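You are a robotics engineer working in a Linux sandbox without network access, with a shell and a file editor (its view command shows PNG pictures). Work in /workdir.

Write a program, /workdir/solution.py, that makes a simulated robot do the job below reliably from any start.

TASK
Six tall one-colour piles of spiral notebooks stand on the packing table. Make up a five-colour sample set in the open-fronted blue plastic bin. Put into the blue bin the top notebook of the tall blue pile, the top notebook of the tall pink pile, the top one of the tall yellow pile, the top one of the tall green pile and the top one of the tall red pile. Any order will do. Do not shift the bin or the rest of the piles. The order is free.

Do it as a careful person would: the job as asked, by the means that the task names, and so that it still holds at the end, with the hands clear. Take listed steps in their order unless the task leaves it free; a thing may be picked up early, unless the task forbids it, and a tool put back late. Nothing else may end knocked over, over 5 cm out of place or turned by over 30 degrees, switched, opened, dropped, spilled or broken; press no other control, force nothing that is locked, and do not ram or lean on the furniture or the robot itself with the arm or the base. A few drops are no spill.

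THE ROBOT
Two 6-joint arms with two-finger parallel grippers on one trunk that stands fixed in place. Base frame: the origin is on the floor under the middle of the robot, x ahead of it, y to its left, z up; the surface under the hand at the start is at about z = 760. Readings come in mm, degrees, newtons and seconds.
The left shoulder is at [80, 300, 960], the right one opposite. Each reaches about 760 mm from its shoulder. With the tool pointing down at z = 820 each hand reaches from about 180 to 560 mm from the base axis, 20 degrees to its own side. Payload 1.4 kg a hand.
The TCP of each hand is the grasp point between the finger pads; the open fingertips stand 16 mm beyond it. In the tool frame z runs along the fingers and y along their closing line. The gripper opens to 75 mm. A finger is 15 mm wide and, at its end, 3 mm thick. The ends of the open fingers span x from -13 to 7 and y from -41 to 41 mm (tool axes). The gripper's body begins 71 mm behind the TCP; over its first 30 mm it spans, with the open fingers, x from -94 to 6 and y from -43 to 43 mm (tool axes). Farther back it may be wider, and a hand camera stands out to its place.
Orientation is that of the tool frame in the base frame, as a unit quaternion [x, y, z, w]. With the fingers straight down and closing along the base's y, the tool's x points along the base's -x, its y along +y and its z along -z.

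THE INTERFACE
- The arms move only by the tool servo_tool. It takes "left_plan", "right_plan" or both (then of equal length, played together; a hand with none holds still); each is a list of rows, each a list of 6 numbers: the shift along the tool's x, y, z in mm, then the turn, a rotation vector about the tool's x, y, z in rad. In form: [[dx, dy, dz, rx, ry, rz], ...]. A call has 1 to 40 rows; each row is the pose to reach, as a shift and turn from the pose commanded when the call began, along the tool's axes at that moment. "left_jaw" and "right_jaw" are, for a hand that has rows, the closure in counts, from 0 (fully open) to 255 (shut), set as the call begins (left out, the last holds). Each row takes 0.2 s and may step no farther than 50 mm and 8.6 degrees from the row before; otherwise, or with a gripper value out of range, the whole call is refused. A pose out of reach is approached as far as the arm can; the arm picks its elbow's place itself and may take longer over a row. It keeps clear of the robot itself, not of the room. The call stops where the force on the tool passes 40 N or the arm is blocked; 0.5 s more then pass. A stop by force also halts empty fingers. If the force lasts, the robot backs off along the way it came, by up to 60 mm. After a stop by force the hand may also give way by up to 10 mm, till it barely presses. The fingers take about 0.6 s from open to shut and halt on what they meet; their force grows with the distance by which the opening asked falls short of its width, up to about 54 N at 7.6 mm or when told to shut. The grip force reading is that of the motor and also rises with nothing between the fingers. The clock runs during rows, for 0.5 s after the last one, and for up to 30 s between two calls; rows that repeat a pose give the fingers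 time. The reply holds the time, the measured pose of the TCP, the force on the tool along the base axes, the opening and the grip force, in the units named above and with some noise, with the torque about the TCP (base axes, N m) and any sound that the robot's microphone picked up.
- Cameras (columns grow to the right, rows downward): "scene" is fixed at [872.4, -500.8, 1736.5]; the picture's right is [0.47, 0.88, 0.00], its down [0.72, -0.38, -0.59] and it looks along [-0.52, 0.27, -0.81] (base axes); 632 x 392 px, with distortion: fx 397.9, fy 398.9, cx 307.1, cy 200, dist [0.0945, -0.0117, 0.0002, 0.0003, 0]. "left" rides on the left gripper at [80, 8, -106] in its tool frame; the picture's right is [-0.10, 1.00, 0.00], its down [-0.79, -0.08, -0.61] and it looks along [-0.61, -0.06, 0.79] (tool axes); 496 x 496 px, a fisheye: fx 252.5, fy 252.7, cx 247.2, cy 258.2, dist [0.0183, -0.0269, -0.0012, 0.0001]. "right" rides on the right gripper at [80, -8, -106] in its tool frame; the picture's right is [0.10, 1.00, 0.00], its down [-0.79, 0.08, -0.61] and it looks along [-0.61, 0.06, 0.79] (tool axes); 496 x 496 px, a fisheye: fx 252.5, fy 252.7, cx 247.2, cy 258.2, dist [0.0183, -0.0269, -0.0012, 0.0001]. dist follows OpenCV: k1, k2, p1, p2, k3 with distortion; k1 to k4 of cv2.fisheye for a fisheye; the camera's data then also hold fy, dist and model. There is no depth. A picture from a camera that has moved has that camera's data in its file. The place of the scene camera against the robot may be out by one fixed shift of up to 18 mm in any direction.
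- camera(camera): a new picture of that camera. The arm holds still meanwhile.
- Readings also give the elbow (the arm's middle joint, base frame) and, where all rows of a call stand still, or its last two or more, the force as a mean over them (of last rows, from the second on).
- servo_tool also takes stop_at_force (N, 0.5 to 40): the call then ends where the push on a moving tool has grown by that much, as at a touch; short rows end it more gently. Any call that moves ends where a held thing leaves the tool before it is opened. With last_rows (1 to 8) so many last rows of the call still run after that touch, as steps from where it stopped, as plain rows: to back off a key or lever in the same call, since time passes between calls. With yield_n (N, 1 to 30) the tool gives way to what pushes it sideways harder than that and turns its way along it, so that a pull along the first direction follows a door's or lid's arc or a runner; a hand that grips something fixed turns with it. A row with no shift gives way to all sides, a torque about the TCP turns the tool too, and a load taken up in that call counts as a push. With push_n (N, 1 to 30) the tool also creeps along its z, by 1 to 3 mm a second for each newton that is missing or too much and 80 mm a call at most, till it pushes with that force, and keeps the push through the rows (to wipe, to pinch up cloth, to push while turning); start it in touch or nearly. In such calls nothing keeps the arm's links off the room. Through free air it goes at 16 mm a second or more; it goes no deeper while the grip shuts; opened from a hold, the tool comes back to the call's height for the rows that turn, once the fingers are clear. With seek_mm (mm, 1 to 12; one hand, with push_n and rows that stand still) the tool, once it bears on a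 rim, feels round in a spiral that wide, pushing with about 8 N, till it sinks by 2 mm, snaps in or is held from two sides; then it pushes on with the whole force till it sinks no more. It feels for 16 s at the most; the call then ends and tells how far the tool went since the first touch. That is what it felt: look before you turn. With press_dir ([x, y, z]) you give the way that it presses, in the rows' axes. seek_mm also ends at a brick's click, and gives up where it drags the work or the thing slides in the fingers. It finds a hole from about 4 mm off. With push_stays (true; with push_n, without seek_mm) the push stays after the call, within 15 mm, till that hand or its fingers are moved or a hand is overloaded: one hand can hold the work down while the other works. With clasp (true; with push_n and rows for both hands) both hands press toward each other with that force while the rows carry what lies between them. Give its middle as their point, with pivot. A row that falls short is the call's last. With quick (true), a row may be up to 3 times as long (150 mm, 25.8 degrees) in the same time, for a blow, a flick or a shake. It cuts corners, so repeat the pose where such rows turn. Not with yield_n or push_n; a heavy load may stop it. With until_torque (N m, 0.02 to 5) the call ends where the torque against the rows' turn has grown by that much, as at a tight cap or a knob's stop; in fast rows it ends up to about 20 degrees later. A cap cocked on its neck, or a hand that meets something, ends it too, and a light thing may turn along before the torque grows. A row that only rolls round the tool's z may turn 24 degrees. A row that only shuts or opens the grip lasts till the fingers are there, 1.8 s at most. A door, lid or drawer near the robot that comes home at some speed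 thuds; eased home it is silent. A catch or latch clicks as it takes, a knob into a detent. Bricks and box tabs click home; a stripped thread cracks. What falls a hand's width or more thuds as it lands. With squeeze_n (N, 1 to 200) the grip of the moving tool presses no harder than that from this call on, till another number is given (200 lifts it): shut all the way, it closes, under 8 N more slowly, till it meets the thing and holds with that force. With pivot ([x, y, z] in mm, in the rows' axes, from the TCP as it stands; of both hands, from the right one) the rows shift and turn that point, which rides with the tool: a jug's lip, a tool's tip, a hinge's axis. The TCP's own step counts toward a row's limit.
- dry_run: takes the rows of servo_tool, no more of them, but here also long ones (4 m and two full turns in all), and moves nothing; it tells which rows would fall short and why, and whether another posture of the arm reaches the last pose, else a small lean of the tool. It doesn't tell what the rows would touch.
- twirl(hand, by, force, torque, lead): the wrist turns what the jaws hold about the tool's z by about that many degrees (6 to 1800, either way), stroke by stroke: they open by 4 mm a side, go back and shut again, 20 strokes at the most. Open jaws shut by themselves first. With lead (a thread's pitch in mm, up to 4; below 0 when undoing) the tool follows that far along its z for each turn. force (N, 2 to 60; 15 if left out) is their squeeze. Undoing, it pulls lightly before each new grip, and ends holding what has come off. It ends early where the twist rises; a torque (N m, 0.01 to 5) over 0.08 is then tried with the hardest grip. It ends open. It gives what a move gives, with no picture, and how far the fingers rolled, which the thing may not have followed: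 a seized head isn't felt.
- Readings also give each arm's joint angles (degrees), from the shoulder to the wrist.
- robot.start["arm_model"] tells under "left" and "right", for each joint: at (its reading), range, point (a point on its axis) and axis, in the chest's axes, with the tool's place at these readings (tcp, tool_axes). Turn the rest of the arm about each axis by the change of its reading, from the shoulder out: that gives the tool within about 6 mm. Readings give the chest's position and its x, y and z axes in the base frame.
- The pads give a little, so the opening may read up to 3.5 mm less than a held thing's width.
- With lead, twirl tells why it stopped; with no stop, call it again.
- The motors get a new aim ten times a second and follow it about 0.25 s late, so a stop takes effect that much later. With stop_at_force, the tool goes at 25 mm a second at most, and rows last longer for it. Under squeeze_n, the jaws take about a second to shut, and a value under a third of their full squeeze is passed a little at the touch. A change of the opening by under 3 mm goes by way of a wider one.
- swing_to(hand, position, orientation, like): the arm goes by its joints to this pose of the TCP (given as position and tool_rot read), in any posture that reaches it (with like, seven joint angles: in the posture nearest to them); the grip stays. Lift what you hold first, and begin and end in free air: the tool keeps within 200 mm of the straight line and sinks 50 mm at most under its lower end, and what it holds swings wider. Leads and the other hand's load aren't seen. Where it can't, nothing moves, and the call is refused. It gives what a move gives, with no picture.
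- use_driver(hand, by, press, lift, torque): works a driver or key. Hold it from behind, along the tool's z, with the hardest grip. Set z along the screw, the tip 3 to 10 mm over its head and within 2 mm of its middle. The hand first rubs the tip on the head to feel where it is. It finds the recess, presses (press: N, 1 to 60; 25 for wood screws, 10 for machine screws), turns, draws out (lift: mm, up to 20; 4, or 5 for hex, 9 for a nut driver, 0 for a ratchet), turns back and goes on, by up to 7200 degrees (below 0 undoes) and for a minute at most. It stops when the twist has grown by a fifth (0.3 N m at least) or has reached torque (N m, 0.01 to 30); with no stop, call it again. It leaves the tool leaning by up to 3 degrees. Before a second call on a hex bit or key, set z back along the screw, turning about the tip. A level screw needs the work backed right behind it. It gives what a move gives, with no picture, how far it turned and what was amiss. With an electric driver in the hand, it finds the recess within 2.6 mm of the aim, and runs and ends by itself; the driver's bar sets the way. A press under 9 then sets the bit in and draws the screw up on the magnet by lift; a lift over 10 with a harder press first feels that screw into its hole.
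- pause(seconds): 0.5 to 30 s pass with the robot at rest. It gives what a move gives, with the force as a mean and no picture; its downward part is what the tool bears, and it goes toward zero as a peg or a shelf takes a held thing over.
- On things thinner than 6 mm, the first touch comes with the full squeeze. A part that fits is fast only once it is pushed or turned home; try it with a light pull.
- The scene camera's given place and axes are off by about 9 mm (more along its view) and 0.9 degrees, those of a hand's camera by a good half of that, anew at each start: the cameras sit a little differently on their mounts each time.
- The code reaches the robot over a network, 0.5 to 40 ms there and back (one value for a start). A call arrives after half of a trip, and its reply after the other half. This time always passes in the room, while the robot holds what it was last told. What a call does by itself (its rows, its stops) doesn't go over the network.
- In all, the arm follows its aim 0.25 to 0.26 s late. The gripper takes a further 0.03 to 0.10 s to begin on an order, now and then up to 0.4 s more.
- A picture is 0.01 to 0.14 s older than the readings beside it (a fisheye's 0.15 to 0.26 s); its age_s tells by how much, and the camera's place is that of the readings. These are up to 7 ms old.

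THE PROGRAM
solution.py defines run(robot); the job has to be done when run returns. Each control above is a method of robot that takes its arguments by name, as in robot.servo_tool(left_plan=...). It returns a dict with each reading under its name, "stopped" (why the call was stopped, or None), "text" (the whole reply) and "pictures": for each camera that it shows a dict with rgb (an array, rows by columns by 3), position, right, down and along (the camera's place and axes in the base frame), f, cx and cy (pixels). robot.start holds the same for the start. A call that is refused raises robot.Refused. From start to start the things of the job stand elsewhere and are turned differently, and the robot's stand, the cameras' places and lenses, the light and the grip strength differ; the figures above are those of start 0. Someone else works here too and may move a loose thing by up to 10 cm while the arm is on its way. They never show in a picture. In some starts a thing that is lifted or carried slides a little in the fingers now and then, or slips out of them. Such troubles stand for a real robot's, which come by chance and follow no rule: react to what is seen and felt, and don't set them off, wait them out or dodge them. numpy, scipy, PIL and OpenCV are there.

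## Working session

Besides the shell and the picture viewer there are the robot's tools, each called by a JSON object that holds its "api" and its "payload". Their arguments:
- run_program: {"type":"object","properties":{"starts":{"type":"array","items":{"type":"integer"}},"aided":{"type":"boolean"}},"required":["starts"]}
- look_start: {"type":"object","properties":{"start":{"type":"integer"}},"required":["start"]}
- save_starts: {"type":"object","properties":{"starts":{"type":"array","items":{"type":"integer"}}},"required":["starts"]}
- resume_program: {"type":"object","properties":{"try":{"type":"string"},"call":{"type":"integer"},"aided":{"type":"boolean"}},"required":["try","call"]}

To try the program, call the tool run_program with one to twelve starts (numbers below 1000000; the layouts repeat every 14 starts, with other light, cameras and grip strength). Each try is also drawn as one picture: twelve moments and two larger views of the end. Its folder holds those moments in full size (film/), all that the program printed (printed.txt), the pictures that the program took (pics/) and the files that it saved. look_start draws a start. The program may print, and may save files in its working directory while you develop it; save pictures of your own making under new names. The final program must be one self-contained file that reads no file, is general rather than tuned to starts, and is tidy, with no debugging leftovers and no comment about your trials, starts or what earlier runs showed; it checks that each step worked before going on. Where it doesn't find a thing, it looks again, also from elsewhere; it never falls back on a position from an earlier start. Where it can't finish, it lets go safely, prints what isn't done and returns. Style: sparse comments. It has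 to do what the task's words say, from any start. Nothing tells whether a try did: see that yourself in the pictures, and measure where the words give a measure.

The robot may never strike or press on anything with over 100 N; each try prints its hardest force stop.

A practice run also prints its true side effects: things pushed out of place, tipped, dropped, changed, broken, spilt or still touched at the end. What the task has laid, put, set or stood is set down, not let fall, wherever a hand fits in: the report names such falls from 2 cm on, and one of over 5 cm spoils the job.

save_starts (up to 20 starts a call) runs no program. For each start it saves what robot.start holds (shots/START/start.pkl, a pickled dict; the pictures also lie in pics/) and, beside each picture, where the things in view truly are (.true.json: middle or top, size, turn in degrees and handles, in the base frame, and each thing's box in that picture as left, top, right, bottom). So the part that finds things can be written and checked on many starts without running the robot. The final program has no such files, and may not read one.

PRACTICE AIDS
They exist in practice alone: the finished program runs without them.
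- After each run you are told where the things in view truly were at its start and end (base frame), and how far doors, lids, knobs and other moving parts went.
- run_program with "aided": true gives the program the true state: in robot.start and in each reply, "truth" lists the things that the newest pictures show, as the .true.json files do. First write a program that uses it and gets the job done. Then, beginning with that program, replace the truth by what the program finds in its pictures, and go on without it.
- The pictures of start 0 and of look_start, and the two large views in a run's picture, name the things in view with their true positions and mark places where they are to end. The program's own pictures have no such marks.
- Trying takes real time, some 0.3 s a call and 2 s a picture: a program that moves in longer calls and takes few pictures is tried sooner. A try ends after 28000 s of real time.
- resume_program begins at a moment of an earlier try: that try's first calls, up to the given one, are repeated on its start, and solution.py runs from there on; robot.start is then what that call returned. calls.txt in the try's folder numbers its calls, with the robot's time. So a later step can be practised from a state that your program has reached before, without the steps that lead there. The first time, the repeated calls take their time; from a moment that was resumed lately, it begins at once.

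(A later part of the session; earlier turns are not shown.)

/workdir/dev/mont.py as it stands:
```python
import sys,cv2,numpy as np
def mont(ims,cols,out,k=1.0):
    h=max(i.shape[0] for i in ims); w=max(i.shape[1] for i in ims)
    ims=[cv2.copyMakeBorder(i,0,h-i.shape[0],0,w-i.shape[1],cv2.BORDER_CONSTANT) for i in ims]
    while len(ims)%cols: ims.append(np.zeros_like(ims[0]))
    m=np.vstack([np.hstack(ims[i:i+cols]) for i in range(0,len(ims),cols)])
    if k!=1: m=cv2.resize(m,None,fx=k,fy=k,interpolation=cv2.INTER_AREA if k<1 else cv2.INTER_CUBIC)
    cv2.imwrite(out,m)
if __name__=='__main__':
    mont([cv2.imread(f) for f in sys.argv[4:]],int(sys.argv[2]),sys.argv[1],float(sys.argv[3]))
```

```bash
cd /workdir/dev; cat job.py
```

```text
PILE_TOP = 912.0
TRIES, LIFTS = 3, 4


def side_by_side(A, B):
    x, y, _ = apply(inv(A), B[:3, 3])
    return 70 < abs(y) < 560 and abs(x) < 25 + 0.12 * abs(y) and gap(levelled(A), levelled(B))[1] < 21


def find_piles(view):
    """The top notebook of each pile in a wide view; those that stand in one row count more."""
    found = {c: notebook_places(view, c, (550, 0), 700, [PILE_TOP], range(-90, 91, 10), 3) for c in HUES}

    def merit(colour, score, T):
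        beside = [max([s for s, other in found[c] if side_by_side(T, other)], default=0) for c in HUES if c != colour]
        return score + 0.3 * sum(beside)

    best = {c: max([(merit(c, s, T), T) for s, T in found[c]], key=lambda f: f[0], default=(0, None)) for c in HUES}
    return {c: T for c, (score, T) in best.items() if score > 1.0}


def notebook_near(view, colour, guess, radius):
    """The best fit within this radius, from one start after another until a fit is beyond doubt."""
    def starts():
        headings, readings = heading_of(guess) + np.array([-10, 0, 10]), (view, view.in_glare())
        for rise, seen in product((0, -10, 10, -20, 20, -32, 32), readings):
            for _, T in notebook_places(seen, colour, guess[:2, 3], radius, [guess[2, 3] + rise], headings, 1):
                yield seen, T
        for x, y, seen in product((0, -18, 18), (0, -18, 18), readings):
            yield seen, guess @ shift(x, y)

    best = guess, 0.0
    for seen, start in starts():
        T, score = fit_notebook(seen, colour, start, [30, 30, 30, 5, 5, 10])
        if score < 0.35 or cover_colour(view, T) != colour:
            continue
        T, score = fit_notebook(seen, colour, T, [30, 30, 30, 5, 5, 10], scales=(1.4, 1.1, 0.8))
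        score -= 0.02 * max(0, gap(T, levelled(T))[1] - 7) + 0.01 * max(0, abs(T[2, 3] - PILE_TOP) - 35)
        best = max(best, (T, score), key=lambda fit: fit[1])
        if best[1] > 0.72:
            break
    return best


def standing(bin_):
    return pose(turn(UP, heading_of(bin_)), [bin_[0, 3], bin_[1, 3], BENCH])


def bin_near(view, guess, radius, spread):
    """The bin within this radius; it counts as unmoved unless another place fits clearly better."""
    steps = np.arange(-radius, radius + 1, 45)
    T, score = best_bin(view, [guess @ shift(x, y) for x in steps for y in steps], spread)
    if radius and T is not None:
        T, score = best_bin(view, [standing(T) @ spin(UP, deg) for deg in (-12, 0, 12)], spread)
    unmoved = best_bin(view, [guess], [3, 3, 2, 0.5, 0.5, 1], rough=())
    return unmoved if unmoved[1] > max(0.6, score - 0.08) else (T, score)


def wide_spread(view):
    return [60, 60, 15, 3, 3, 40] if view.fisheye else [60, 60, 10, 1, 1, 40]


def bin_anywhere(view, books):
    """The best bin in a wide view; blue things out of reach, among the piles or half out of sight don't count."""
    def possible(point, spare):
        within = np.hypot(point[0] - 80, abs(point[1]) - 300) < 720 + spare
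        return within and (not books or clearance(np.r_[point, 70][None], pile_boxes(books.values())) > -spare)

    def in_sight(T):
        return sample(view.free, view.project(apply(T, bin_walls()))).mean() > 0.5

    fits = [best_bin(view, [pose(turn(UP, heading), spot) for heading in range(0, 360, 30)], wide_spread(view))
            for spot in blue_spots(view) if possible(spot, 80)]
    return max([(T, score) for T, score in fits if score and possible(T[:3, 3], 0) and in_sight(T)],
               key=lambda fit: fit[1], default=(None, 0.0))


@contextmanager
def reported(what):
    try:
        yield
    except (Setback, np.linalg.LinAlgError, cv2.error) as setback:
        print(f"{what}: {setback}")
        note("SETBACK", what, setback)


class Job:
    def __init__(self, robot):
        self.robot = robot
        self.arms = [Arm(robot, "left"), Arm(robot, "right")]
        self.active = None
        self.bin, self.backward, self.hover, self.stack = None, np.zeros(3), None, []
        self.books, self.from_afar, self.tried = {}, set(), {colour: [] for colour in HUES}
        self.waiting, self.done = list(HUES), []
        self.lifted_from = {}
        self.lookouts = cycle(product(self.arms, (15, -20, -55)))

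    def scene(self):
        return View(self.robot.camera(camera="scene")["pictures"]["scene"])

    def boxes(self):
        return pile_boxes(self.books.values()) + [CHEST]

    def travel(self, arm, goal):
        if self.active is not arm:
            self.park()
        self.active = arm
        arm.travel(goal, self.boxes() + [TABLES] + ([] if self.bin is None else [bin_block(self.bin, 20)]))

    def park(self):
        if self.active:
            self.travel(self.active, self.active.rest)
        self.active = None

    def views(self, hands_only):
        """Pictures from one place after another; the hands go on from where their last search ended."""
        if not hands_only:
            self.park()
            yield self.scene()
        for arm, yaw in islice(self.lookouts, 6):
            if arm.load is None:
                self.travel(arm, arm.lookout(yaw))
                yield arm.look()

    def survey(self):
        for arm in self.arms:
            self.active = arm
            arm.way_out = [shift(0, 0, 90) @ arm.now]
            self.park()
        view = self.scene()
        self.books = find_piles(view)
        self.from_afar = set(self.books)
        T, score = self.search_bin(view)
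        note("survey", score, list(self.books))
        if score > 0.55:
            self.bin = standing(T)

    def right_way_round(self, view, T, score, spread):
        """The bin's ends look alike from some places, so every picture has its say on which is the back."""
        if T is None:
            return T, score
        turned, rival = best_bin(view, [T @ spin(UP, 180) @ shift(x) for x in (-25, 25)], spread)
        if max(score, rival) > 0.5:
            self.backward += (score - rival) * T[:3, 0]
        note("   way", score, rival, float(self.backward @ T[:3, 0]))
        return (T, score) if self.backward @ T[:3, 0] >= 0 else (turned, rival)

    def search_bin(self, view):
        return self.right_way_round(view, *bin_anywhere(view, self.books), wide_spread(view))

    def find_bin(self, hands_only=False):
        for view in self.views(hands_only):
            T, score = self.search_bin(view)
            note("find_bin", score)
            if score > 0.55:
                self.bin = standing(T)
                return view
        raise Setback("the bin is nowhere to be seen")

    def find_pile(self, colour):
        for view in self.views(hands_only=False):
            found = find_piles(view)
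            note("find_pile", list(found))
            if colour in found and (colour not in self.books or gap(found[colour], self.books[colour])[0] > 40):
                self.books = found | self.books | {colour: found[colour]}
                return
        raise Setback("its pile is nowhere to be seen")

    def see_bin(self, arm, guess, radius):
        view = arm.look()
        spread = [10, 10, 3, 0.6, 0.6, 4] if arm.sightings else [30, 30, 12, 3, 3, 10]
        T, score = self.right_way_round(view, *bin_near(view, guess, radius, spread), spread)
        note("bin", score, offset(guess, T) if T is not None else None)
        if score < 0.5:
            T, score = self.search_bin(view)
            note("anywhere", score)
        if score < 0.5:
            self.find_bin(hands_only=not arm.sightings)
            raise Setback("the bin was not where it had seemed to be")
        far, angle = gap(T, guess)
        same = angle < 12 and far < (40 if arm.sightings else 80)
        T = arm.learn(T, self.bin if same else standing(T), np.array([20, 20, 4, 2, 2, 4]))
        view.T = arm.now @ arm.camera.mount
        self.bin = standing(T)
        note("   bias", arm.kin.bias, offset(self.bin, T))
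        return T, view

    def choose(self, colour):
        """The arm, grasp and placing that suit both this notebook and the bin best."""
        boxes, places = self.boxes(), {}
        best, least = None, np.inf
        for (base, grasp), arm in product(GRASPS, self.arms):
            base += 1.5 * (self.active not in (None, arm))
            base += sum(1.5 * (a is arm) + 2.5 * (g.side == grasp.side) + (g == grasp) for a, g in self.tried[colour])
            if base >= least or arm.holds():
                continue
            cost = base + pick_cost(arm.kin, self.books[colour], grasp, boxes + [bin_block(self.bin, 20)])
            key = arm, grasp.side, grasp.skew
            if cost < least and key not in places:
                places[key] = best_place(arm.kin, self.bin, self.stack, hold(grasp), boxes, least - base)
            if cost < least and places[key][0] and cost + places[key][2] < least:
                best, least = (arm, grasp, places[key][1]), cost + places[key][2]
        if best is None:
            found = find_piles(self.find_bin(hands_only=True))
            self.books |= {c: found[c] for c in self.from_afar & found.keys()}
            raise Setback("no arm reaches both the notebook and the bin")
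        note("choose", best[0].side, best[1], least)
        return best

    def approach(self, colour):
        """Brings a hand above the notebook and finds it there."""
        if self.bin is None:
            self.find_bin()
        if colour not in self.books:
            self.find_pile(colour)
        for _ in range(5):
            guess = self.books[colour]
            arm, grasp, placing = self.choose(colour)
            self.hover = placing.hover
            if not arm.sightings:
                self.travel(arm, shift(0, 0, 20) @ self.hover)
                self.see_bin(arm, self.bin, 90)
                continue
            self.travel(arm, pick_poses(guess, grasp).above)
            view = arm.look()
            book, score = notebook_near(view, colour, guess, 60)
            if score < 0.62:
                book, score = notebook_near(view, colour, guess, 160)
            note("above", colour, arm.side, grasp, score, offset(guess, book))
            if score < 0.62:
                self.tried[colour].append((arm, grasp))
                if len(self.tried[colour]) % 2 == 0:
                    self.find_pile(colour)
                continue
            if gap(guess, book)[0] < 70:
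                book = arm.learn(book, guess, np.array([20, 20, 12, 3, 3, 5]))
                view.T = arm.now @ arm.camera.mount
            note("   bias", arm.kin.bias, offset(guess, book), book[:3, 3])
            self.update_piles(view, colour, book)
            if gap(guess, book)[0] < 50 and pick_cost(arm.kin, book, grasp, [bin_block(self.bin, 10)]) < 7:
                return arm, grasp, book
        raise Setback("no steady view of the notebook")

    def update_piles(self, view, colour, book):
        error = shift(*(book - self.books[colour])[:2, 3])
        if colour in self.from_afar and np.linalg.norm(error[:3, 3]) < 60:
            for other in self.from_afar:
                self.books[other] = error @ self.books[other]
        self.from_afar.discard(colour)
        self.books[colour] = levelled(book)
        for other in HUES.keys() - self.books.keys():
            T, score = notebook_near(view, other, levelled(book), 250)
            note("other", other, score, T[:3, 3])
            if score > 0.55 and side_by_side(book, T):
                self.books[other] = levelled(T)

    def sight(self, arm, colour, book):
        view = arm.look()
        seen, score = fit_notebook(view, colour, book, [10, 10, 10, 3, 3, 4])
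        if score < 0.74:
            note("WEAK", score, offset(book, seen))
            seen, score = max((seen, score), notebook_near(view, colour, book, 45), key=lambda fit: fit[1])
        note("sight", score, offset(book, seen))
        if score < 0.65:
            raise Setback("lost sight of the notebook")
        return seen

    def one_layer_down(self, colour, book):
        """Whether this is the notebook that lay under one that has been lifted and lost."""
        if colour not in self.lifted_from:
            return False
        arm, joints, relative = self.lifted_from[colour]
        ahead, _, above = apply(inv(levelled(arm.kin.forward(joints) @ relative)), book[:3, 3])
        note("again", ahead, above)
        return above < -LAYER / 2 and ahead > 0

    def pinch(self, colour):
        """Creeps up on the notebook, looking again at each stop, and shuts the fingers on its near end."""
        arm, grasp, book = self.approach(colour)
        self.tried[colour].append((arm, grasp))
        for stage, within, steady in (("before", 4, 14), ("edge", 2, 7)):
            for _ in range(3):
                poses = pick_poses(book, grasp)
                arm.way_out = [shift(*-8 * book[:3, 0]) @ poses.before, poses.above]
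                arm.settle(getattr(poses, stage), within, step=5 * within)
                book, before = self.sight(arm, colour, book), book
                note(stage, offset(getattr(poses, stage), arm.now))
                if gap(book, before)[0] < steady:
                    break
            else:
                raise Setback("the notebook shows in a new place each time")
        if self.one_layer_down(colour, book):
            self.waiting.remove(colour)
            raise Setback("the notebook is no longer on its pile")
        sighting = arm, arm.joints, inv(arm.now) @ book
        for _ in range(2):
            poses = pick_poses(book, grasp)
            arm.settle(poses.under, 2.5, step=8)
            pushed = apply(inv(book) @ self.sight(arm, colour, book), NEAR_EDGE) - NEAR_EDGE
            note("under", pushed, offset(poses.under, arm.now))
            if pushed[0] > 10 or abs(pushed[2]) > 6:
                raise Setback("the finger did not get under the notebook")
            if pushed[0] < 3.5:
                break
            book = book @ shift(min(pushed[0], 6))
        arm.way_out.insert(0, poses.under)
        arm.settle(poses.shut, 3, step=8)
        arm.grip(255)
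        note("gap", arm.opening)
        if arm.opening > THICK and not arm.holds():
            arm.grip(0)
            raise Setback("the fingers met more than one notebook")
        arm.way_out = [poses.lifted, poses.away]
        if not arm.holds():
            raise Setback("the fingers missed the notebook")
        self.tried[colour].pop()
        self.lifted_from[colour] = sighting
        arm.pinched, arm.swivel = hold(grasp), 0
        arm.way_in = [arm.kin.inverse(T) for T in pick_poses(book @ shift(-16), grasp)]
        return arm

    def lift(self, colour):
        for _ in range(LIFTS):
            arm = self.pinch(colour)
            with reported(colour):
                arm.withdraw()
            held(arm, "away")
            if arm.holds():
                return arm
        raise Setback("the notebook keeps slipping out of the fingers")

    def put_back(self, arm):
        """Returns the notebook to its pile, as straight as the arm's reach allows."""
        for share in (1, 0.5, 0):
            poses = Pick(*[swivelled(arm.kin.forward(q), share * arm.swivel) for q in arm.way_in])
            if min(map(arm.kin.margin, poses)) > 2:
                break
        self.travel(arm, poses.away)
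        arm.settle(poses.lifted, 4)
        arm.settle(poses.shut, 3, step=8)
        arm.grip(0)
        arm.pinched, arm.way_out = None, [poses.under, poses.before, poses.above]

    def placing(self, arm, bin_, favoured=None):
        lean, poses, _ = best_place(arm.kin, bin_, self.stack, arm.load, self.boxes(), favoured=favoured)
        if poses is None:
            raise Setback("this hand does not get into the bin")
        note(lean, len(poses.lay))
        return lean, poses

    def line_up(self, arm):
        """Carries the notebook over the bin, till neither the bin nor the grip as seen calls for another place."""
        bin_ = self.bin
        lean, poses = self.placing(arm, bin_)
        for radius in (90, 0, 0, 0):
            self.travel(arm, poses.hover)
            bin_, view = self.see_bin(arm, bin_, radius)
            arm.swivel = arm.swivel_in(view)
            lean, poses = self.placing(arm, bin_, lean)
            far, angle = gap(arm.now, poses.hover)
            if far < 45 and angle < 12:
                return bin_, lean, poses
        raise Setback("no steady view of the bin and the notebook")

    def place(self, arm):
        """Stands the notebook in the bin, loosens the grip and lets the notebook down on the lower finger."""
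        bin_, lean, poses = self.line_up(arm)
        arm.settle(poses.hover, 6)
        self.hover, arm.way_out = poses.hover, [poses.hover]
        arm.settle(poses.low, 5)
        close, view = self.see_bin(arm, bin_, 0)
        if max(gap(close, bin_)) > 25:
            raise Setback("the bin has moved")
        # From here the wall may hide the notebook's tip, which reads as a swivel the other way.
        if arm.swivel_in(view) > arm.swivel + 12:
            raise Setback("the notebook has turned in the fingers")
        poses = place_poses(arm.kin, close, self.stack, arm.load, lean, self.boxes())[0] or poses
        arm.way_out.insert(0, poses.low)
        arm.settle(shift(0, 0, 16) @ poses.down, 3, step=10)
        arm.glide(shift(0, 0, 6) @ poses.down, step=4)
        lag, sag = arm.lag, arm.sag
        with reported("setting down"):
            arm.glide(poses.deepest, step=3)
        note("deepest", (arm.now - poses.down)[:3, 3], poses.lying[2, 3] + 750)
        held(arm, "down")
        arm.sag = sag
        arm.glide(poses.loose, step=4, lag=lag, jaw=200)
        arm.pinched, arm.way_out = None, poses.out
        self.stack.append(shift(15 * lean.way) @ poses.lying)
        arm.grip(0, 3)
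        if poses.lay:
            arm.glide(*poses.lay, step=8)
            note("laid", offset(poses.lay[-1], arm.now))

    def lies_in_bin(self, arm, colour):
        for rise in (0, 40, 80):
            with reported("looking into the bin"):
                if gap(arm.now, shift(0, 0, rise) @ self.hover)[0] > 25:
                    self.travel(arm, shift(0, 0, rise) @ self.hover)
                bin_, view = self.see_bin(arm, self.bin, 45)
                note("area", area_in_bin(view, colour, bin_))
                if area_in_bin(view, colour, bin_) > 25:
                    return True
        return False

    def transfer(self, colour):
        arm = self.lift(colour)
        placed = len(self.stack)
        for _ in range(TRIES):
            with reported(colour):
                self.place(arm)
            if not arm.holds():
                break
        else:
            return self.put_back(arm)
        if len(self.stack) > placed:
            self.waiting.remove(colour)
        arm.withdraw()
        if not self.lies_in_bin(arm, colour):
            raise Setback("the notebook does not show in the bin")
        self.done.append(colour)
        if colour in self.waiting:
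            self.waiting.remove(colour)
            self.stack.append(shift(0, 0, BIN_FLOOR + LAYER * (len(self.stack) + 1)))

    def work(self):
        tries = dict.fromkeys(HUES, 0)
        while any(tries[colour] < TRIES for colour in self.waiting):
            colour = min(self.waiting, key=lambda c: (tries[c], c not in self.books))
            tries[colour] += 1
            with reported(colour):
                self.transfer(colour)

    def finish(self):
        for arm in self.arms:
            if arm.holds():
                with reported("putting back"):
                    self.put_back(arm)
        with reported("parking"):
            self.park()
        missing = [colour for colour in HUES if colour not in self.done]
        print("Not seen in the bin: " + ", ".join(missing) if missing else "All five notebooks lie in the bin.")


def run(robot):
    job = Job(robot)
    with reported("surveying"):
        job.survey()
    job.work()
    job.finish()
```

```bash
cd /workdir/dev; cat fall.py; echo ------; cat xbase.py; echo ------; cat x4.py; echo -----; cat xb.sh; echo -----; cat dbg.py; echo ----; cat t103.py
```

```text
# A notebook that lies flat is wider than the fingers open; only its coil stands out enough to be nipped.
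COIL, COIL_TILT, COVER_SPAN, NIP_OPENING = np.array([0.0, -35.0, -THICK / 2]), 38.0, 78.0, 22.0
NARROW_HAND = hand_balls(NIP_OPENING)
SURFACE = (np.eye(4), np.array([0.0, -1500, 0]), np.array([1500.0, 1500, BENCH]))

Nip = namedtuple("Nip", "roll pitch")
Lay = namedtuple("Lay", "hover arc out lying")
NIPS = [Nip(roll, pitch) for pitch in (20, -20, 0, 35, -35) for roll in (0, 180)]


def pointing(pitch, roll):
    """The tool with the lowest corner of its fingertips at the origin, pitched from straight down toward x."""
    R = turn(LEFT, -pitch) @ np.array([-AHEAD, LEFT, -UP]).T @ turn(UP, roll)
    return pose(R, -min((R @ (x, 0, 16) for x in (4.7, -10.3)), key=lambda corner: corner[2]))


def toward(kin, point):
    return spin(UP, np.degrees(np.arctan2(*(point - kin.foot)[1::-1])))


def coil_hold(nip):
    return shift(*COIL - nip.pitch * AHEAD) @ spin(AHEAD, COIL_TILT) @ pointing(nip.pitch, nip.roll)


def slack(kin, tools, boxes):
    """The least of the joints' margin and the clearance of a narrowed hand whose tips may touch the table."""
    reach = np.inf
    for T in tools:
        reach = min(reach, 2 * kin.margin(T))
        if reach < 0:
            return reach
    return min(reach, room(kin, tools, NARROW_HAND, boxes),
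               2 * room(kin, tools, NARROW_HAND[NARROW_HAND[:, 2] < -50], [SURFACE]))


def descent(T):
    return [shift(0, 0, rise) @ T for rise in (0, 45, 90, 135)]


def lay_poses(kin, bin_, stack, grip, lay, boxes):
    """Lowers the notebook page edge first, so that its cover hangs shut, and lays it over. Gives poses and a cost."""
    along, heading, aside, steep = lay
    level = BIN_FLOOR + LAYER * len(stack)
    middle = np.clip(stack[-1][0, 3] if stack else 0, -25, 25) + along
    edge = shift(middle, 0, level) @ spin(UP, heading) @ shift(0, aside)

    def over(deg):
        coil = bin_ @ edge @ spin(AHEAD, -deg) @ shift(0, -COVER_SPAN)
        return coil @ spin(AHEAD, max(0, deg - steep)) @ shift(*-COIL) @ grip

    def raised(T):
        return shift(0, 0, BIN_TALL + 22 - level) @ T

    def space(tools):
        reach = min(map(kin.margin, tools))
        return reach if reach < 3 else min(2 * reach, room(kin, tools, loaded_hand(grip), boxes + bin_sides(bin_)))

    hover, angles = raised(over(90)), [90, 80, 70, 60, 50]
    least = space([hover, between(hover, over(90), 0.5)] + [over(deg) for deg in angles] + [raised(over(50))])
    if least < 7:
        return None, np.inf
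    while angles[-1] > 20 and space([over(angles[-1] - 10), raised(over(angles[-1] - 10))]) > 10:
        angles.append(angles[-1] - 10)
    cost = 0.1 * angles[-1] + 0.5 * max(0, 16 - least) + 0.06 * (90 - steep) + 0.03 * (abs(along) + abs(aside - 35))
    arc = [over(deg) for deg in angles]
    return Lay(hover, arc, raised(arc[-1]), edge @ shift(0, -41, LAYER)), cost


def best_lay(kin, bin_, stack, grip, boxes):
    lays = product((0, -20, 20), (0, 180, 10, -10, 170, 190), (35, 20, 5), (82, 70, 58))
    return min((lay_poses(kin, bin_, stack, grip, lay, boxes) for lay in lays), key=lambda plan: plan[1])


def floor_spots(book, piles):
    """Places on the table in front of the piles, in steps from where the notebook lies."""
    row = levelled(piles[0])
    here, sides = apply(inv(row), book[:3, 3]), [apply(inv(row), T[:3, 3])[1] for T in piles]
    steps = np.mgrid[-280:281:35, -700:701:50, 0:1].reshape(3, -1).T
    x, y, _ = (here + steps).T
    inside = (x > -345) & (x < max(-120, here[0] + 1)) & (y > min(sides) - 170) & (y < max(sides) + 260)
    return steps[inside] @ row[:3, :3].T


def slides_free(book, start, end, boxes):
    def room_at(*shares):
        return clearance(np.vstack([carried(shift(*start + s * (end - start)) @ book, BOOK_BALLS) for s in shares]), boxes)

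    return room_at(*np.linspace(0, 1, 12)) >= min(8, room_at(0) - 1)


def drag_poses(kins, book, spots, goals, boxes):
    """The stroke of a fingertip that slides the notebook to one of the goals, or at least toward one.

    Gives the arm's index, the point on the cover, the hand's attitude and the shift.
    """
    def way_on(spot):
        nearest = sorted(goals, key=lambda goal: np.linalg.norm(goal - spot))[:12]
        return next((np.linalg.norm(g - spot) for g in nearest if slides_free(book, spot, g, boxes)), np.inf)

    hands = []
    for (index, kin), x, yaw, (pitch, roll) in product(enumerate(kins), (0, -42, 42), (0, 25, -25, 50, -50, 75, -75),
                                                       [(15, 0), (33, 0), *product((15, 30, 42, 54), (90, -90))]):
        touch = np.array([x, 3.0, 0])
        hand = toward(kin, book[:3, 3]) @ spin(UP, yaw) @ pointing(pitch, roll)
        start = shift(*apply(book, touch)) @ hand
        space = slack(kin, descent(start), boxes)
        if space > 8:
            hands.append((min(space, 30) - 0.05 * (abs(x) + abs(yaw) + pitch), index, touch, hand, start))
    hands.sort(key=lambda hand: -hand[0])
    moves = [(np.linalg.norm(spot) + 1.5 * way_on(spot), spot) for spot in spots
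             if 30 < np.linalg.norm(spot) < 300 and slides_free(book, 0 * spot, spot, boxes)]
    for cost, spot in sorted(moves, key=lambda move: move[0]):
        for _, index, touch, hand, start in hands * int(cost < np.inf):
            stroke = descent(shift(*spot) @ start) + [shift(*share * spot) @ start for share in (0.2, 0.4, 0.6, 0.8)]
            if slack(kins[index], stroke, boxes) > 8:
                return index, touch, hand, spot
    return None
------

import pickle, traceback
np.set_printoptions(precision=1, suppress=True, linewidth=200)
LOG = []
def note(*a):
    print(file=open('notes.txt','a'), *[('%.2f' % x if isinstance(x, float) else tuple(x) if isinstance(x, tuple) else x) for x in a], flush=True)
def held(arm, tag): pass
class Spy:
    def __init__(self, robot):
        self.robot, self.Refused = robot, robot.Refused
        self.start = dict(robot.start)
        if 'left' not in self.start.get('pictures', {}) or 'right' not in self.start['pictures']:
            self.start['pictures'] = {c: robot.camera(camera=c)['pictures'][c] for c in ('left', 'right')}
    def servo_tool(self, **k):
        r = self.robot.servo_tool(**k); LOG.append(('move', dict({a: b for a, b in r.items() if a != 'pictures'}, order=k))); self.last = r
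        if r['stopped']: note('!! STOP', r['t'], r['stopped'])
        return r
    def camera(self, **k):
        r = self.robot.camera(**k); LOG.append(('look', r)); self.truth = r.get('truth', [])
        return r
def fallen(spy):
    return [u for u in spy.truth if u['name'] == 'spiral notebook' and (u['tilt'] > 8 or u['centre'][2] < 768)]
def run(robot):
    spy = Spy(robot)
    try: experiment(spy)
    except Exception as e:
        note(traceback.format_exc()); print(repr(e))
    pickle.dump([('start', spy.start)] + LOG, open('log.pkl', 'wb'))

def back_print(x0=-48.5,x1=-30.5,y0=-17,y1=26):
    c=COVER.copy(); lab=np.zeros(c.shape[:2],np.float32)
    px=lambda x,y:(int(round(4*(x+62.5))),int(round(4*(y+35))))
    cv2.rectangle(lab,px(x0,y0),px(x1,y1),1.1,-1)
    cv2.rectangle(lab,px(x0+3,y1-18),px(x0+10,y1-3),0.6,-1)
    c[...,2]=blur(lab,1.5); return c
FRONT=COVER; BACK=back_print()
def see(arm, colour, g, radius=40):
    v=arm.look()
    T,s=fit_notebook(v,colour,g,[10,10,10,3,3,4])
    if s<0.72:
        f=notebook_places(v,colour,g[:2,3],radius,[g[2,3]],heading_of(g)+np.array([-20,-10,0,10,20]),1)
        if f:
            U=f[0][1]
            for _ in range(2): U,u=fit_notebook(v,colour,U,[30,30,30,5,5,10])
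            if u>s: T,s=U,u
    return T,s
def jaw(g): return int(round(255*(1-g/75)))
def tr(spy):
    return [(u['centre'],u['yaw'],u['tilt']) for u in fallen(spy)]
------
COVER=BACK
def coil_hold(side,t,p,along):
    R=turn(AHEAD,t)@turn(LEFT,-p)@np.array([-side*AHEAD,side*LEFT,-UP]).T
    d=turn(AHEAD,t)@-UP
    corner=max(((4.7,0,16),(-10.3,0,16)),key=lambda c:d@R@c)
    return pose(R,np.array([along,-35,-4])-R@corner)
def experiment(spy):
    arm = Arm(spy, 'left')
    arm.glide(shift(0,0,40)@arm.now); arm.grip(0)
    book=pose(turn(UP,15),[464,385,769])
    for t,p,along,press in ((36,20,0,8),(36,35,-40,8),(42,20,0,8),(42,35,-40,8),(30,20,0,8),(30,35,-40,8),(36,20,0,14),(36,35,-40,14),(48,20,0,14),(42,35,-40,14),(36,45,-40,8),(36,10,-20,8),(30,10,0,12),(25,20,0,12),(33,28,30,10),(33,28,-20,10)):
        G=coil_hold(1,t,p,along)
        arm.glide(shift(0,0,35)@book@G,jaw=0)
        book,s=see(arm,'red',book)
        P=book@G
        arm.glide(shift(0,0,12)@P,jaw=jaw(22))
        arm.settle(shift(0,0,10)@P,1,step=5)
        sag=arm.sag
        arm.glide(shift(0,0,-press)@P,step=4)
        line='%s %.2f'%((t,p,along,press),s)
        for g in (18,14,0):
            line+=' %s %.0fN g%.1f;'%((inv(book)@arm.now-G)[1:3,3],spy.last['left_ft_force'][2],arm.opening)
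            arm.grip(jaw(g),3)
        line+=' %s gap %s'%((inv(book)@arm.now-G)[1:3,3],arm.opening)
        arm.sag=sag
        with reported('lift'): arm.glide(shift(0,0,28)@P,step=8)
        arm.look(); line+=' | %s %s'%(arm.opening,[x[2] for x in tr(spy)])
        print(line)
        with reported('down'): arm.glide(shift(0,0,6)@P,step=5)
        arm.grip(jaw(24),3)
        arm.glide(shift(0,0,35)@P,jaw=jaw(24))
        arm.grip(0,3)
        book,s=see(arm,'red',book)
-----
cd /workdir/dev; cat kin.py cam.py see.py plan.py arm.py job.py xbase.py $1 > ../solution.py
-----


import pickle, traceback, time
np.set_printoptions(precision=1, suppress=True, linewidth=200)
LOG = []; WALL=[0,0]; T0=time.time()
def note(*a):
    print(file=open('notes.txt','a'), *[('%.2f' % x if isinstance(x, float) else tuple(x) if isinstance(x, tuple) else x) for x in a], flush=True)
def held(arm, tag):
    arm.look(); r = LOG[-1][1]
    for u in r.get('truth', []):
        if u['name'] == 'spiral notebook' and 10 < u['tilt'] < 170: note('  true', tag, u['centre'], u['tilt'], u['foot_top_z'], apply(inv(arm.now), u['centre']))
class Spy:
    def __init__(self, robot): self.robot, self.start, self.Refused = robot, robot.start, robot.Refused
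    def servo_tool(self, **k):
        t=time.time(); r = self.robot.servo_tool(**k); WALL[0]+=time.time()-t; LOG.append(('move', dict({a: b for a, b in r.items() if a != 'pictures'}, order=k)))
        for a in r:
            if 'reach' in a or 'sound' in a or 'heard' in a: note('!!', r['t'], a, r[a])
        if r['stopped']: note('!! STOP', r['t'], r['stopped'])
        return r
    def camera(self, **k):
        t=time.time(); r = self.robot.camera(**k); WALL[1]+=time.time()-t; LOG.append(('look', r))
        for u in r.get('truth', []):
            if u['name'] == 'parts bin':
                key = (u['centre'], u['yaw'])
                if key != getattr(self, 'bin', None): note('  true bin', key)
                self.bin = key
        return r
_play = Arm.play
def play(self, *a):
    try: return _play(self, *a)
    finally: LOG[-1][1].update(aim=self.aim, joints=self.joints, side=self.side)
Arm.play = play
_run = run
def run(robot):
    spy = Spy(robot)
    try: _run(spy)
    except Exception as e:
        note(traceback.format_exc()); print(repr(e))
        for c in ('scene', 'left', 'right'): spy.camera(camera=c)
    note('wall', time.time()-T0, WALL, time.process_time())
    pickle.dump([('start', robot.start)] + LOG, open('log.pkl', 'wb'))
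----
__name__='x'; exec(open('t23.py').read()); exec(open('fall.py').read())
import time
kins=[Kinematics('left'),Kinematics('right')]
for lay in LAY[int(sys.argv[1])::2]:
    i=lay+14*3 if lay+42<=55 else lay+28
    B,bin_=truth(i)
    boxes=pile_boxes(B.values())+[CHEST]
    t=time.time(); out=''
    for n in (4,2):
      for k in kins:
        out+=' | '+' '.join('%4.1f'%min(99,best_lay(k,bin_,[shift(35,0,10)]*n,coil_hold(nip),boxes)[1]) for nip in NIPS[:10]).replace('99.0',' -')
      out+='\n          '
    print(i,bin_[:2,3],round(heading_of(bin_)),'%.0fs'%(time.time()-t),'\n          ',out.rstrip(),flush=True)
```

```bash
cd /workdir; ls runs | tail -30 | tr '\n' ' '; echo; ls runs/026_start160; cat runs/026_start160/printed.txt | head -20; cat dev/t23.py; cat dev/strip.py dev/lint.py
```

```text
024_start1 024_start6 024_start7 025_start1 025_start6 025_start7 026_start157 026_start159 026_start160 026_start161 026_start162 026_start163 026_start164 026_start166 026_start167 026_start168 026_start169 026_start170 027_start157 027_start159 027_start160 028_start159 029_start159 030_start157 031_start157 032_start157 033_start157 034_start157 035_start157 036_start157 
calls.txt
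film
film.png
pics
printed.txt
solution.py
red: the left arm stopped in row 10 (left hand): the held thing left the tool; the commanded pose is now the measured one
red: the notebook does not show in the bin
red: the notebook is no longer on its pile
Not seen in the bin: red
import sys,glob
exec(open('kin.py').read()+open('cam.py').read()+open('see.py').read()+open('plan.py').read()+open('arm.py').read()+open('job.py').read()+open('util.py').read())
def mk(d):
    v=View.__new__(View); v.__dict__=dict(d); v.free=v.free.astype(np.float32)
def mk(d):
    v=View.__new__(View); v.__dict__=dict(d); v.free=v.free.astype(np.float32)
    if 'burnt_tint' not in d: v.burnt_tint=0.0; v.rgb=balanced(v.rgb)
    return v
if __name__=='__main__':
  for f in sorted(glob.glob('../tmp/fits_*.pkl'))[int(sys.argv[1])::2]:
    line=f[-12:-4]
    for o in pickle.load(open(f,'rb')):
        kind='L' if o['guess'][2,3]<850 else 'O' if o['arg']==250 else 'A' if o['call']=='notebook_near' else 'f'
        if kind in 'LO': continue
        T,s=globals()[o['call']](mk(o['view']),o['colour'],o['guess'],o['arg']); d=np.linalg.norm(apply(T,NEAR_EDGE)-apply(o['T'],NEAR_EDGE))
        line+=(' |'+o['colour'][0] if kind=='A' else '')+' %2.0f'%(100*s)+('(%2.0f,%.0fmm)'%(100*o['score'],d) if d>1.5 or abs(s-o['score'])>0.04 else '')
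    print(line)
import sys,re
sys.stdout.write(''.join(l for l in sys.stdin if not re.match(r'\s*(note|held)\(',l)))
import ast,re,collections
src=open('/workdir/solution.py').read(); tree=ast.parse(src)
print(len(src.splitlines()),'lines; long:',[i+1 for i,l in enumerate(src.splitlines()) if len(l)>120])
words=collections.Counter(re.findall(r'\w+',src))
for n in ast.walk(tree):
    if isinstance(n,(ast.FunctionDef,ast.ClassDef)) and words[n.name]<2: print('unused def',n.name)
    if isinstance(n,ast.FunctionDef):
        st={m.id for m in ast.walk(n) if isinstance(m,ast.Name) and isinstance(m.ctx,ast.Store)}|{a.arg for a in n.args.args}
        ld={m.id for m in ast.walk(n) if isinstance(m,ast.Name) and isinstance(m.ctx,ast.Load)}
        if st-ld-{'_','self'}: print(n.name,st-ld-{'_','self'})
    if isinstance(n,ast.Attribute) and isinstance(n.ctx,ast.Store) and words[n.attr]<2: print('attr',n.attr)
for n in tree.body:
    if isinstance(n,ast.Assign):
        for m in ast.walk(n):
            if isinstance(m,ast.Name) and isinstance(m.ctx,ast.Store) and words[m.id]<2: print('const',m.id)
    if isinstance(n,(ast.Import,ast.ImportFrom)):
        for a in n.names:
            if words[a.asname or a.name]<2: print('import',a.name)
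print([l for l in src.splitlines() if re.search(r'note\(|held\(|DBG|pickle|open\(',l)], '\n\n\n\n' in src)
```

```bash
cd /workdir; for s in 157 159 160; do echo == $s; cat runs/026_start$s/printed.txt | grep -v "not show\|no longer"; done; grep -n -i "left the tool\|stopped" runs/026_start1*/calls.txt | cut -c1-220 | head; sed -n 1,3p runs/026_start160/calls.txt | cut -c1-300; cat dev/util.py | head -70
```

```text
== 157
red: the left arm stopped in row 8 (left hand): the held thing left the tool; the commanded pose is now the measured one
Not seen in the bin: red
== 159
blue: the left arm stopped in row 12 (left hand): the held thing left the tool; the commanded pose is now the measured one
pink: the left arm stopped in row 10 (left hand): the held thing left the tool; the commanded pose is now the measured one
red: the notebook has left the fingers
Not seen in the bin: blue, pink, red
== 160
red: the left arm stopped in row 10 (left hand): the held thing left the tool; the commanded pose is now the measured one
Not seen in the bin: red
1 2.5 s servo_tool
2 5.4 s servo_tool
3 7.6 s servo_tool
import pickle, json, sys
from mont import mont
np.set_printoptions(precision=1,suppress=True,linewidth=200)
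def box_edges(size):
    s=np.array(size)/2; E=[]
    for ax in range(3):
        o=[i for i in range(3) if i!=ax]
        for a in (-1,1):
            for b in (-1,1):
                p=np.zeros(3); p[o[0]]=a*s[o[0]]; p[o[1]]=b*s[o[1]]; q=p.copy(); p[ax]=-s[ax]; q[ax]=s[ax]; E.append((p,q))
    return E
def draw(im,view,T,edges,col,k=1):
    for p,q in edges:
        uv=(view.project(apply(T,np.linspace(p,q,12)))+0.5)*k-0.5
        cv2.polylines(im,[np.round(np.clip(uv,-1e4,1e4)*16).astype(np.int32)],False,col,1,cv2.LINE_AA,4)
def big(view,k): return cv2.resize(view.rgb[:,:,::-1],None,fx=k,fy=k,interpolation=cv2.INTER_CUBIC)
def truthT(t): return pose(turn(UP,t['yaw']),t['centre'])
def loadpic(f):
    p=json.load(open(f+'.json')); p['rgb']=cv2.imread(f+'.png')[:,:,::-1].copy(); return p
BOOK_E=[(np.array(a)+[0,3,-4],np.array(b)+[0,3,-4]) for a,b in box_edges([125,76,8])]
def BIN_E(): return [(w[i-1],w[i]) for w in bin_walls()[:4] for i in range(4)]
def truth(i):
    th=json.load(open(f'../shots/{i}/pics/000_scene.true.json'))['things']
    b=[t for t in th if t['name']=='parts bin'][0]
    nb=[t for t in th if t['name']=='spiral notebook'][:5]
    B={c:pose(turn(UP,t['yaw']-90),np.array(t['centre'])+[0,0,4]) for c,t in zip(['blue','pink','yellow','red','green'],nb)}
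    return B,pose(turn(UP,b['yaw']+90),b['centre'][:2]+[760])
LAY=[0,1,2,3,5,6,7,8,9,10,12,13]
```

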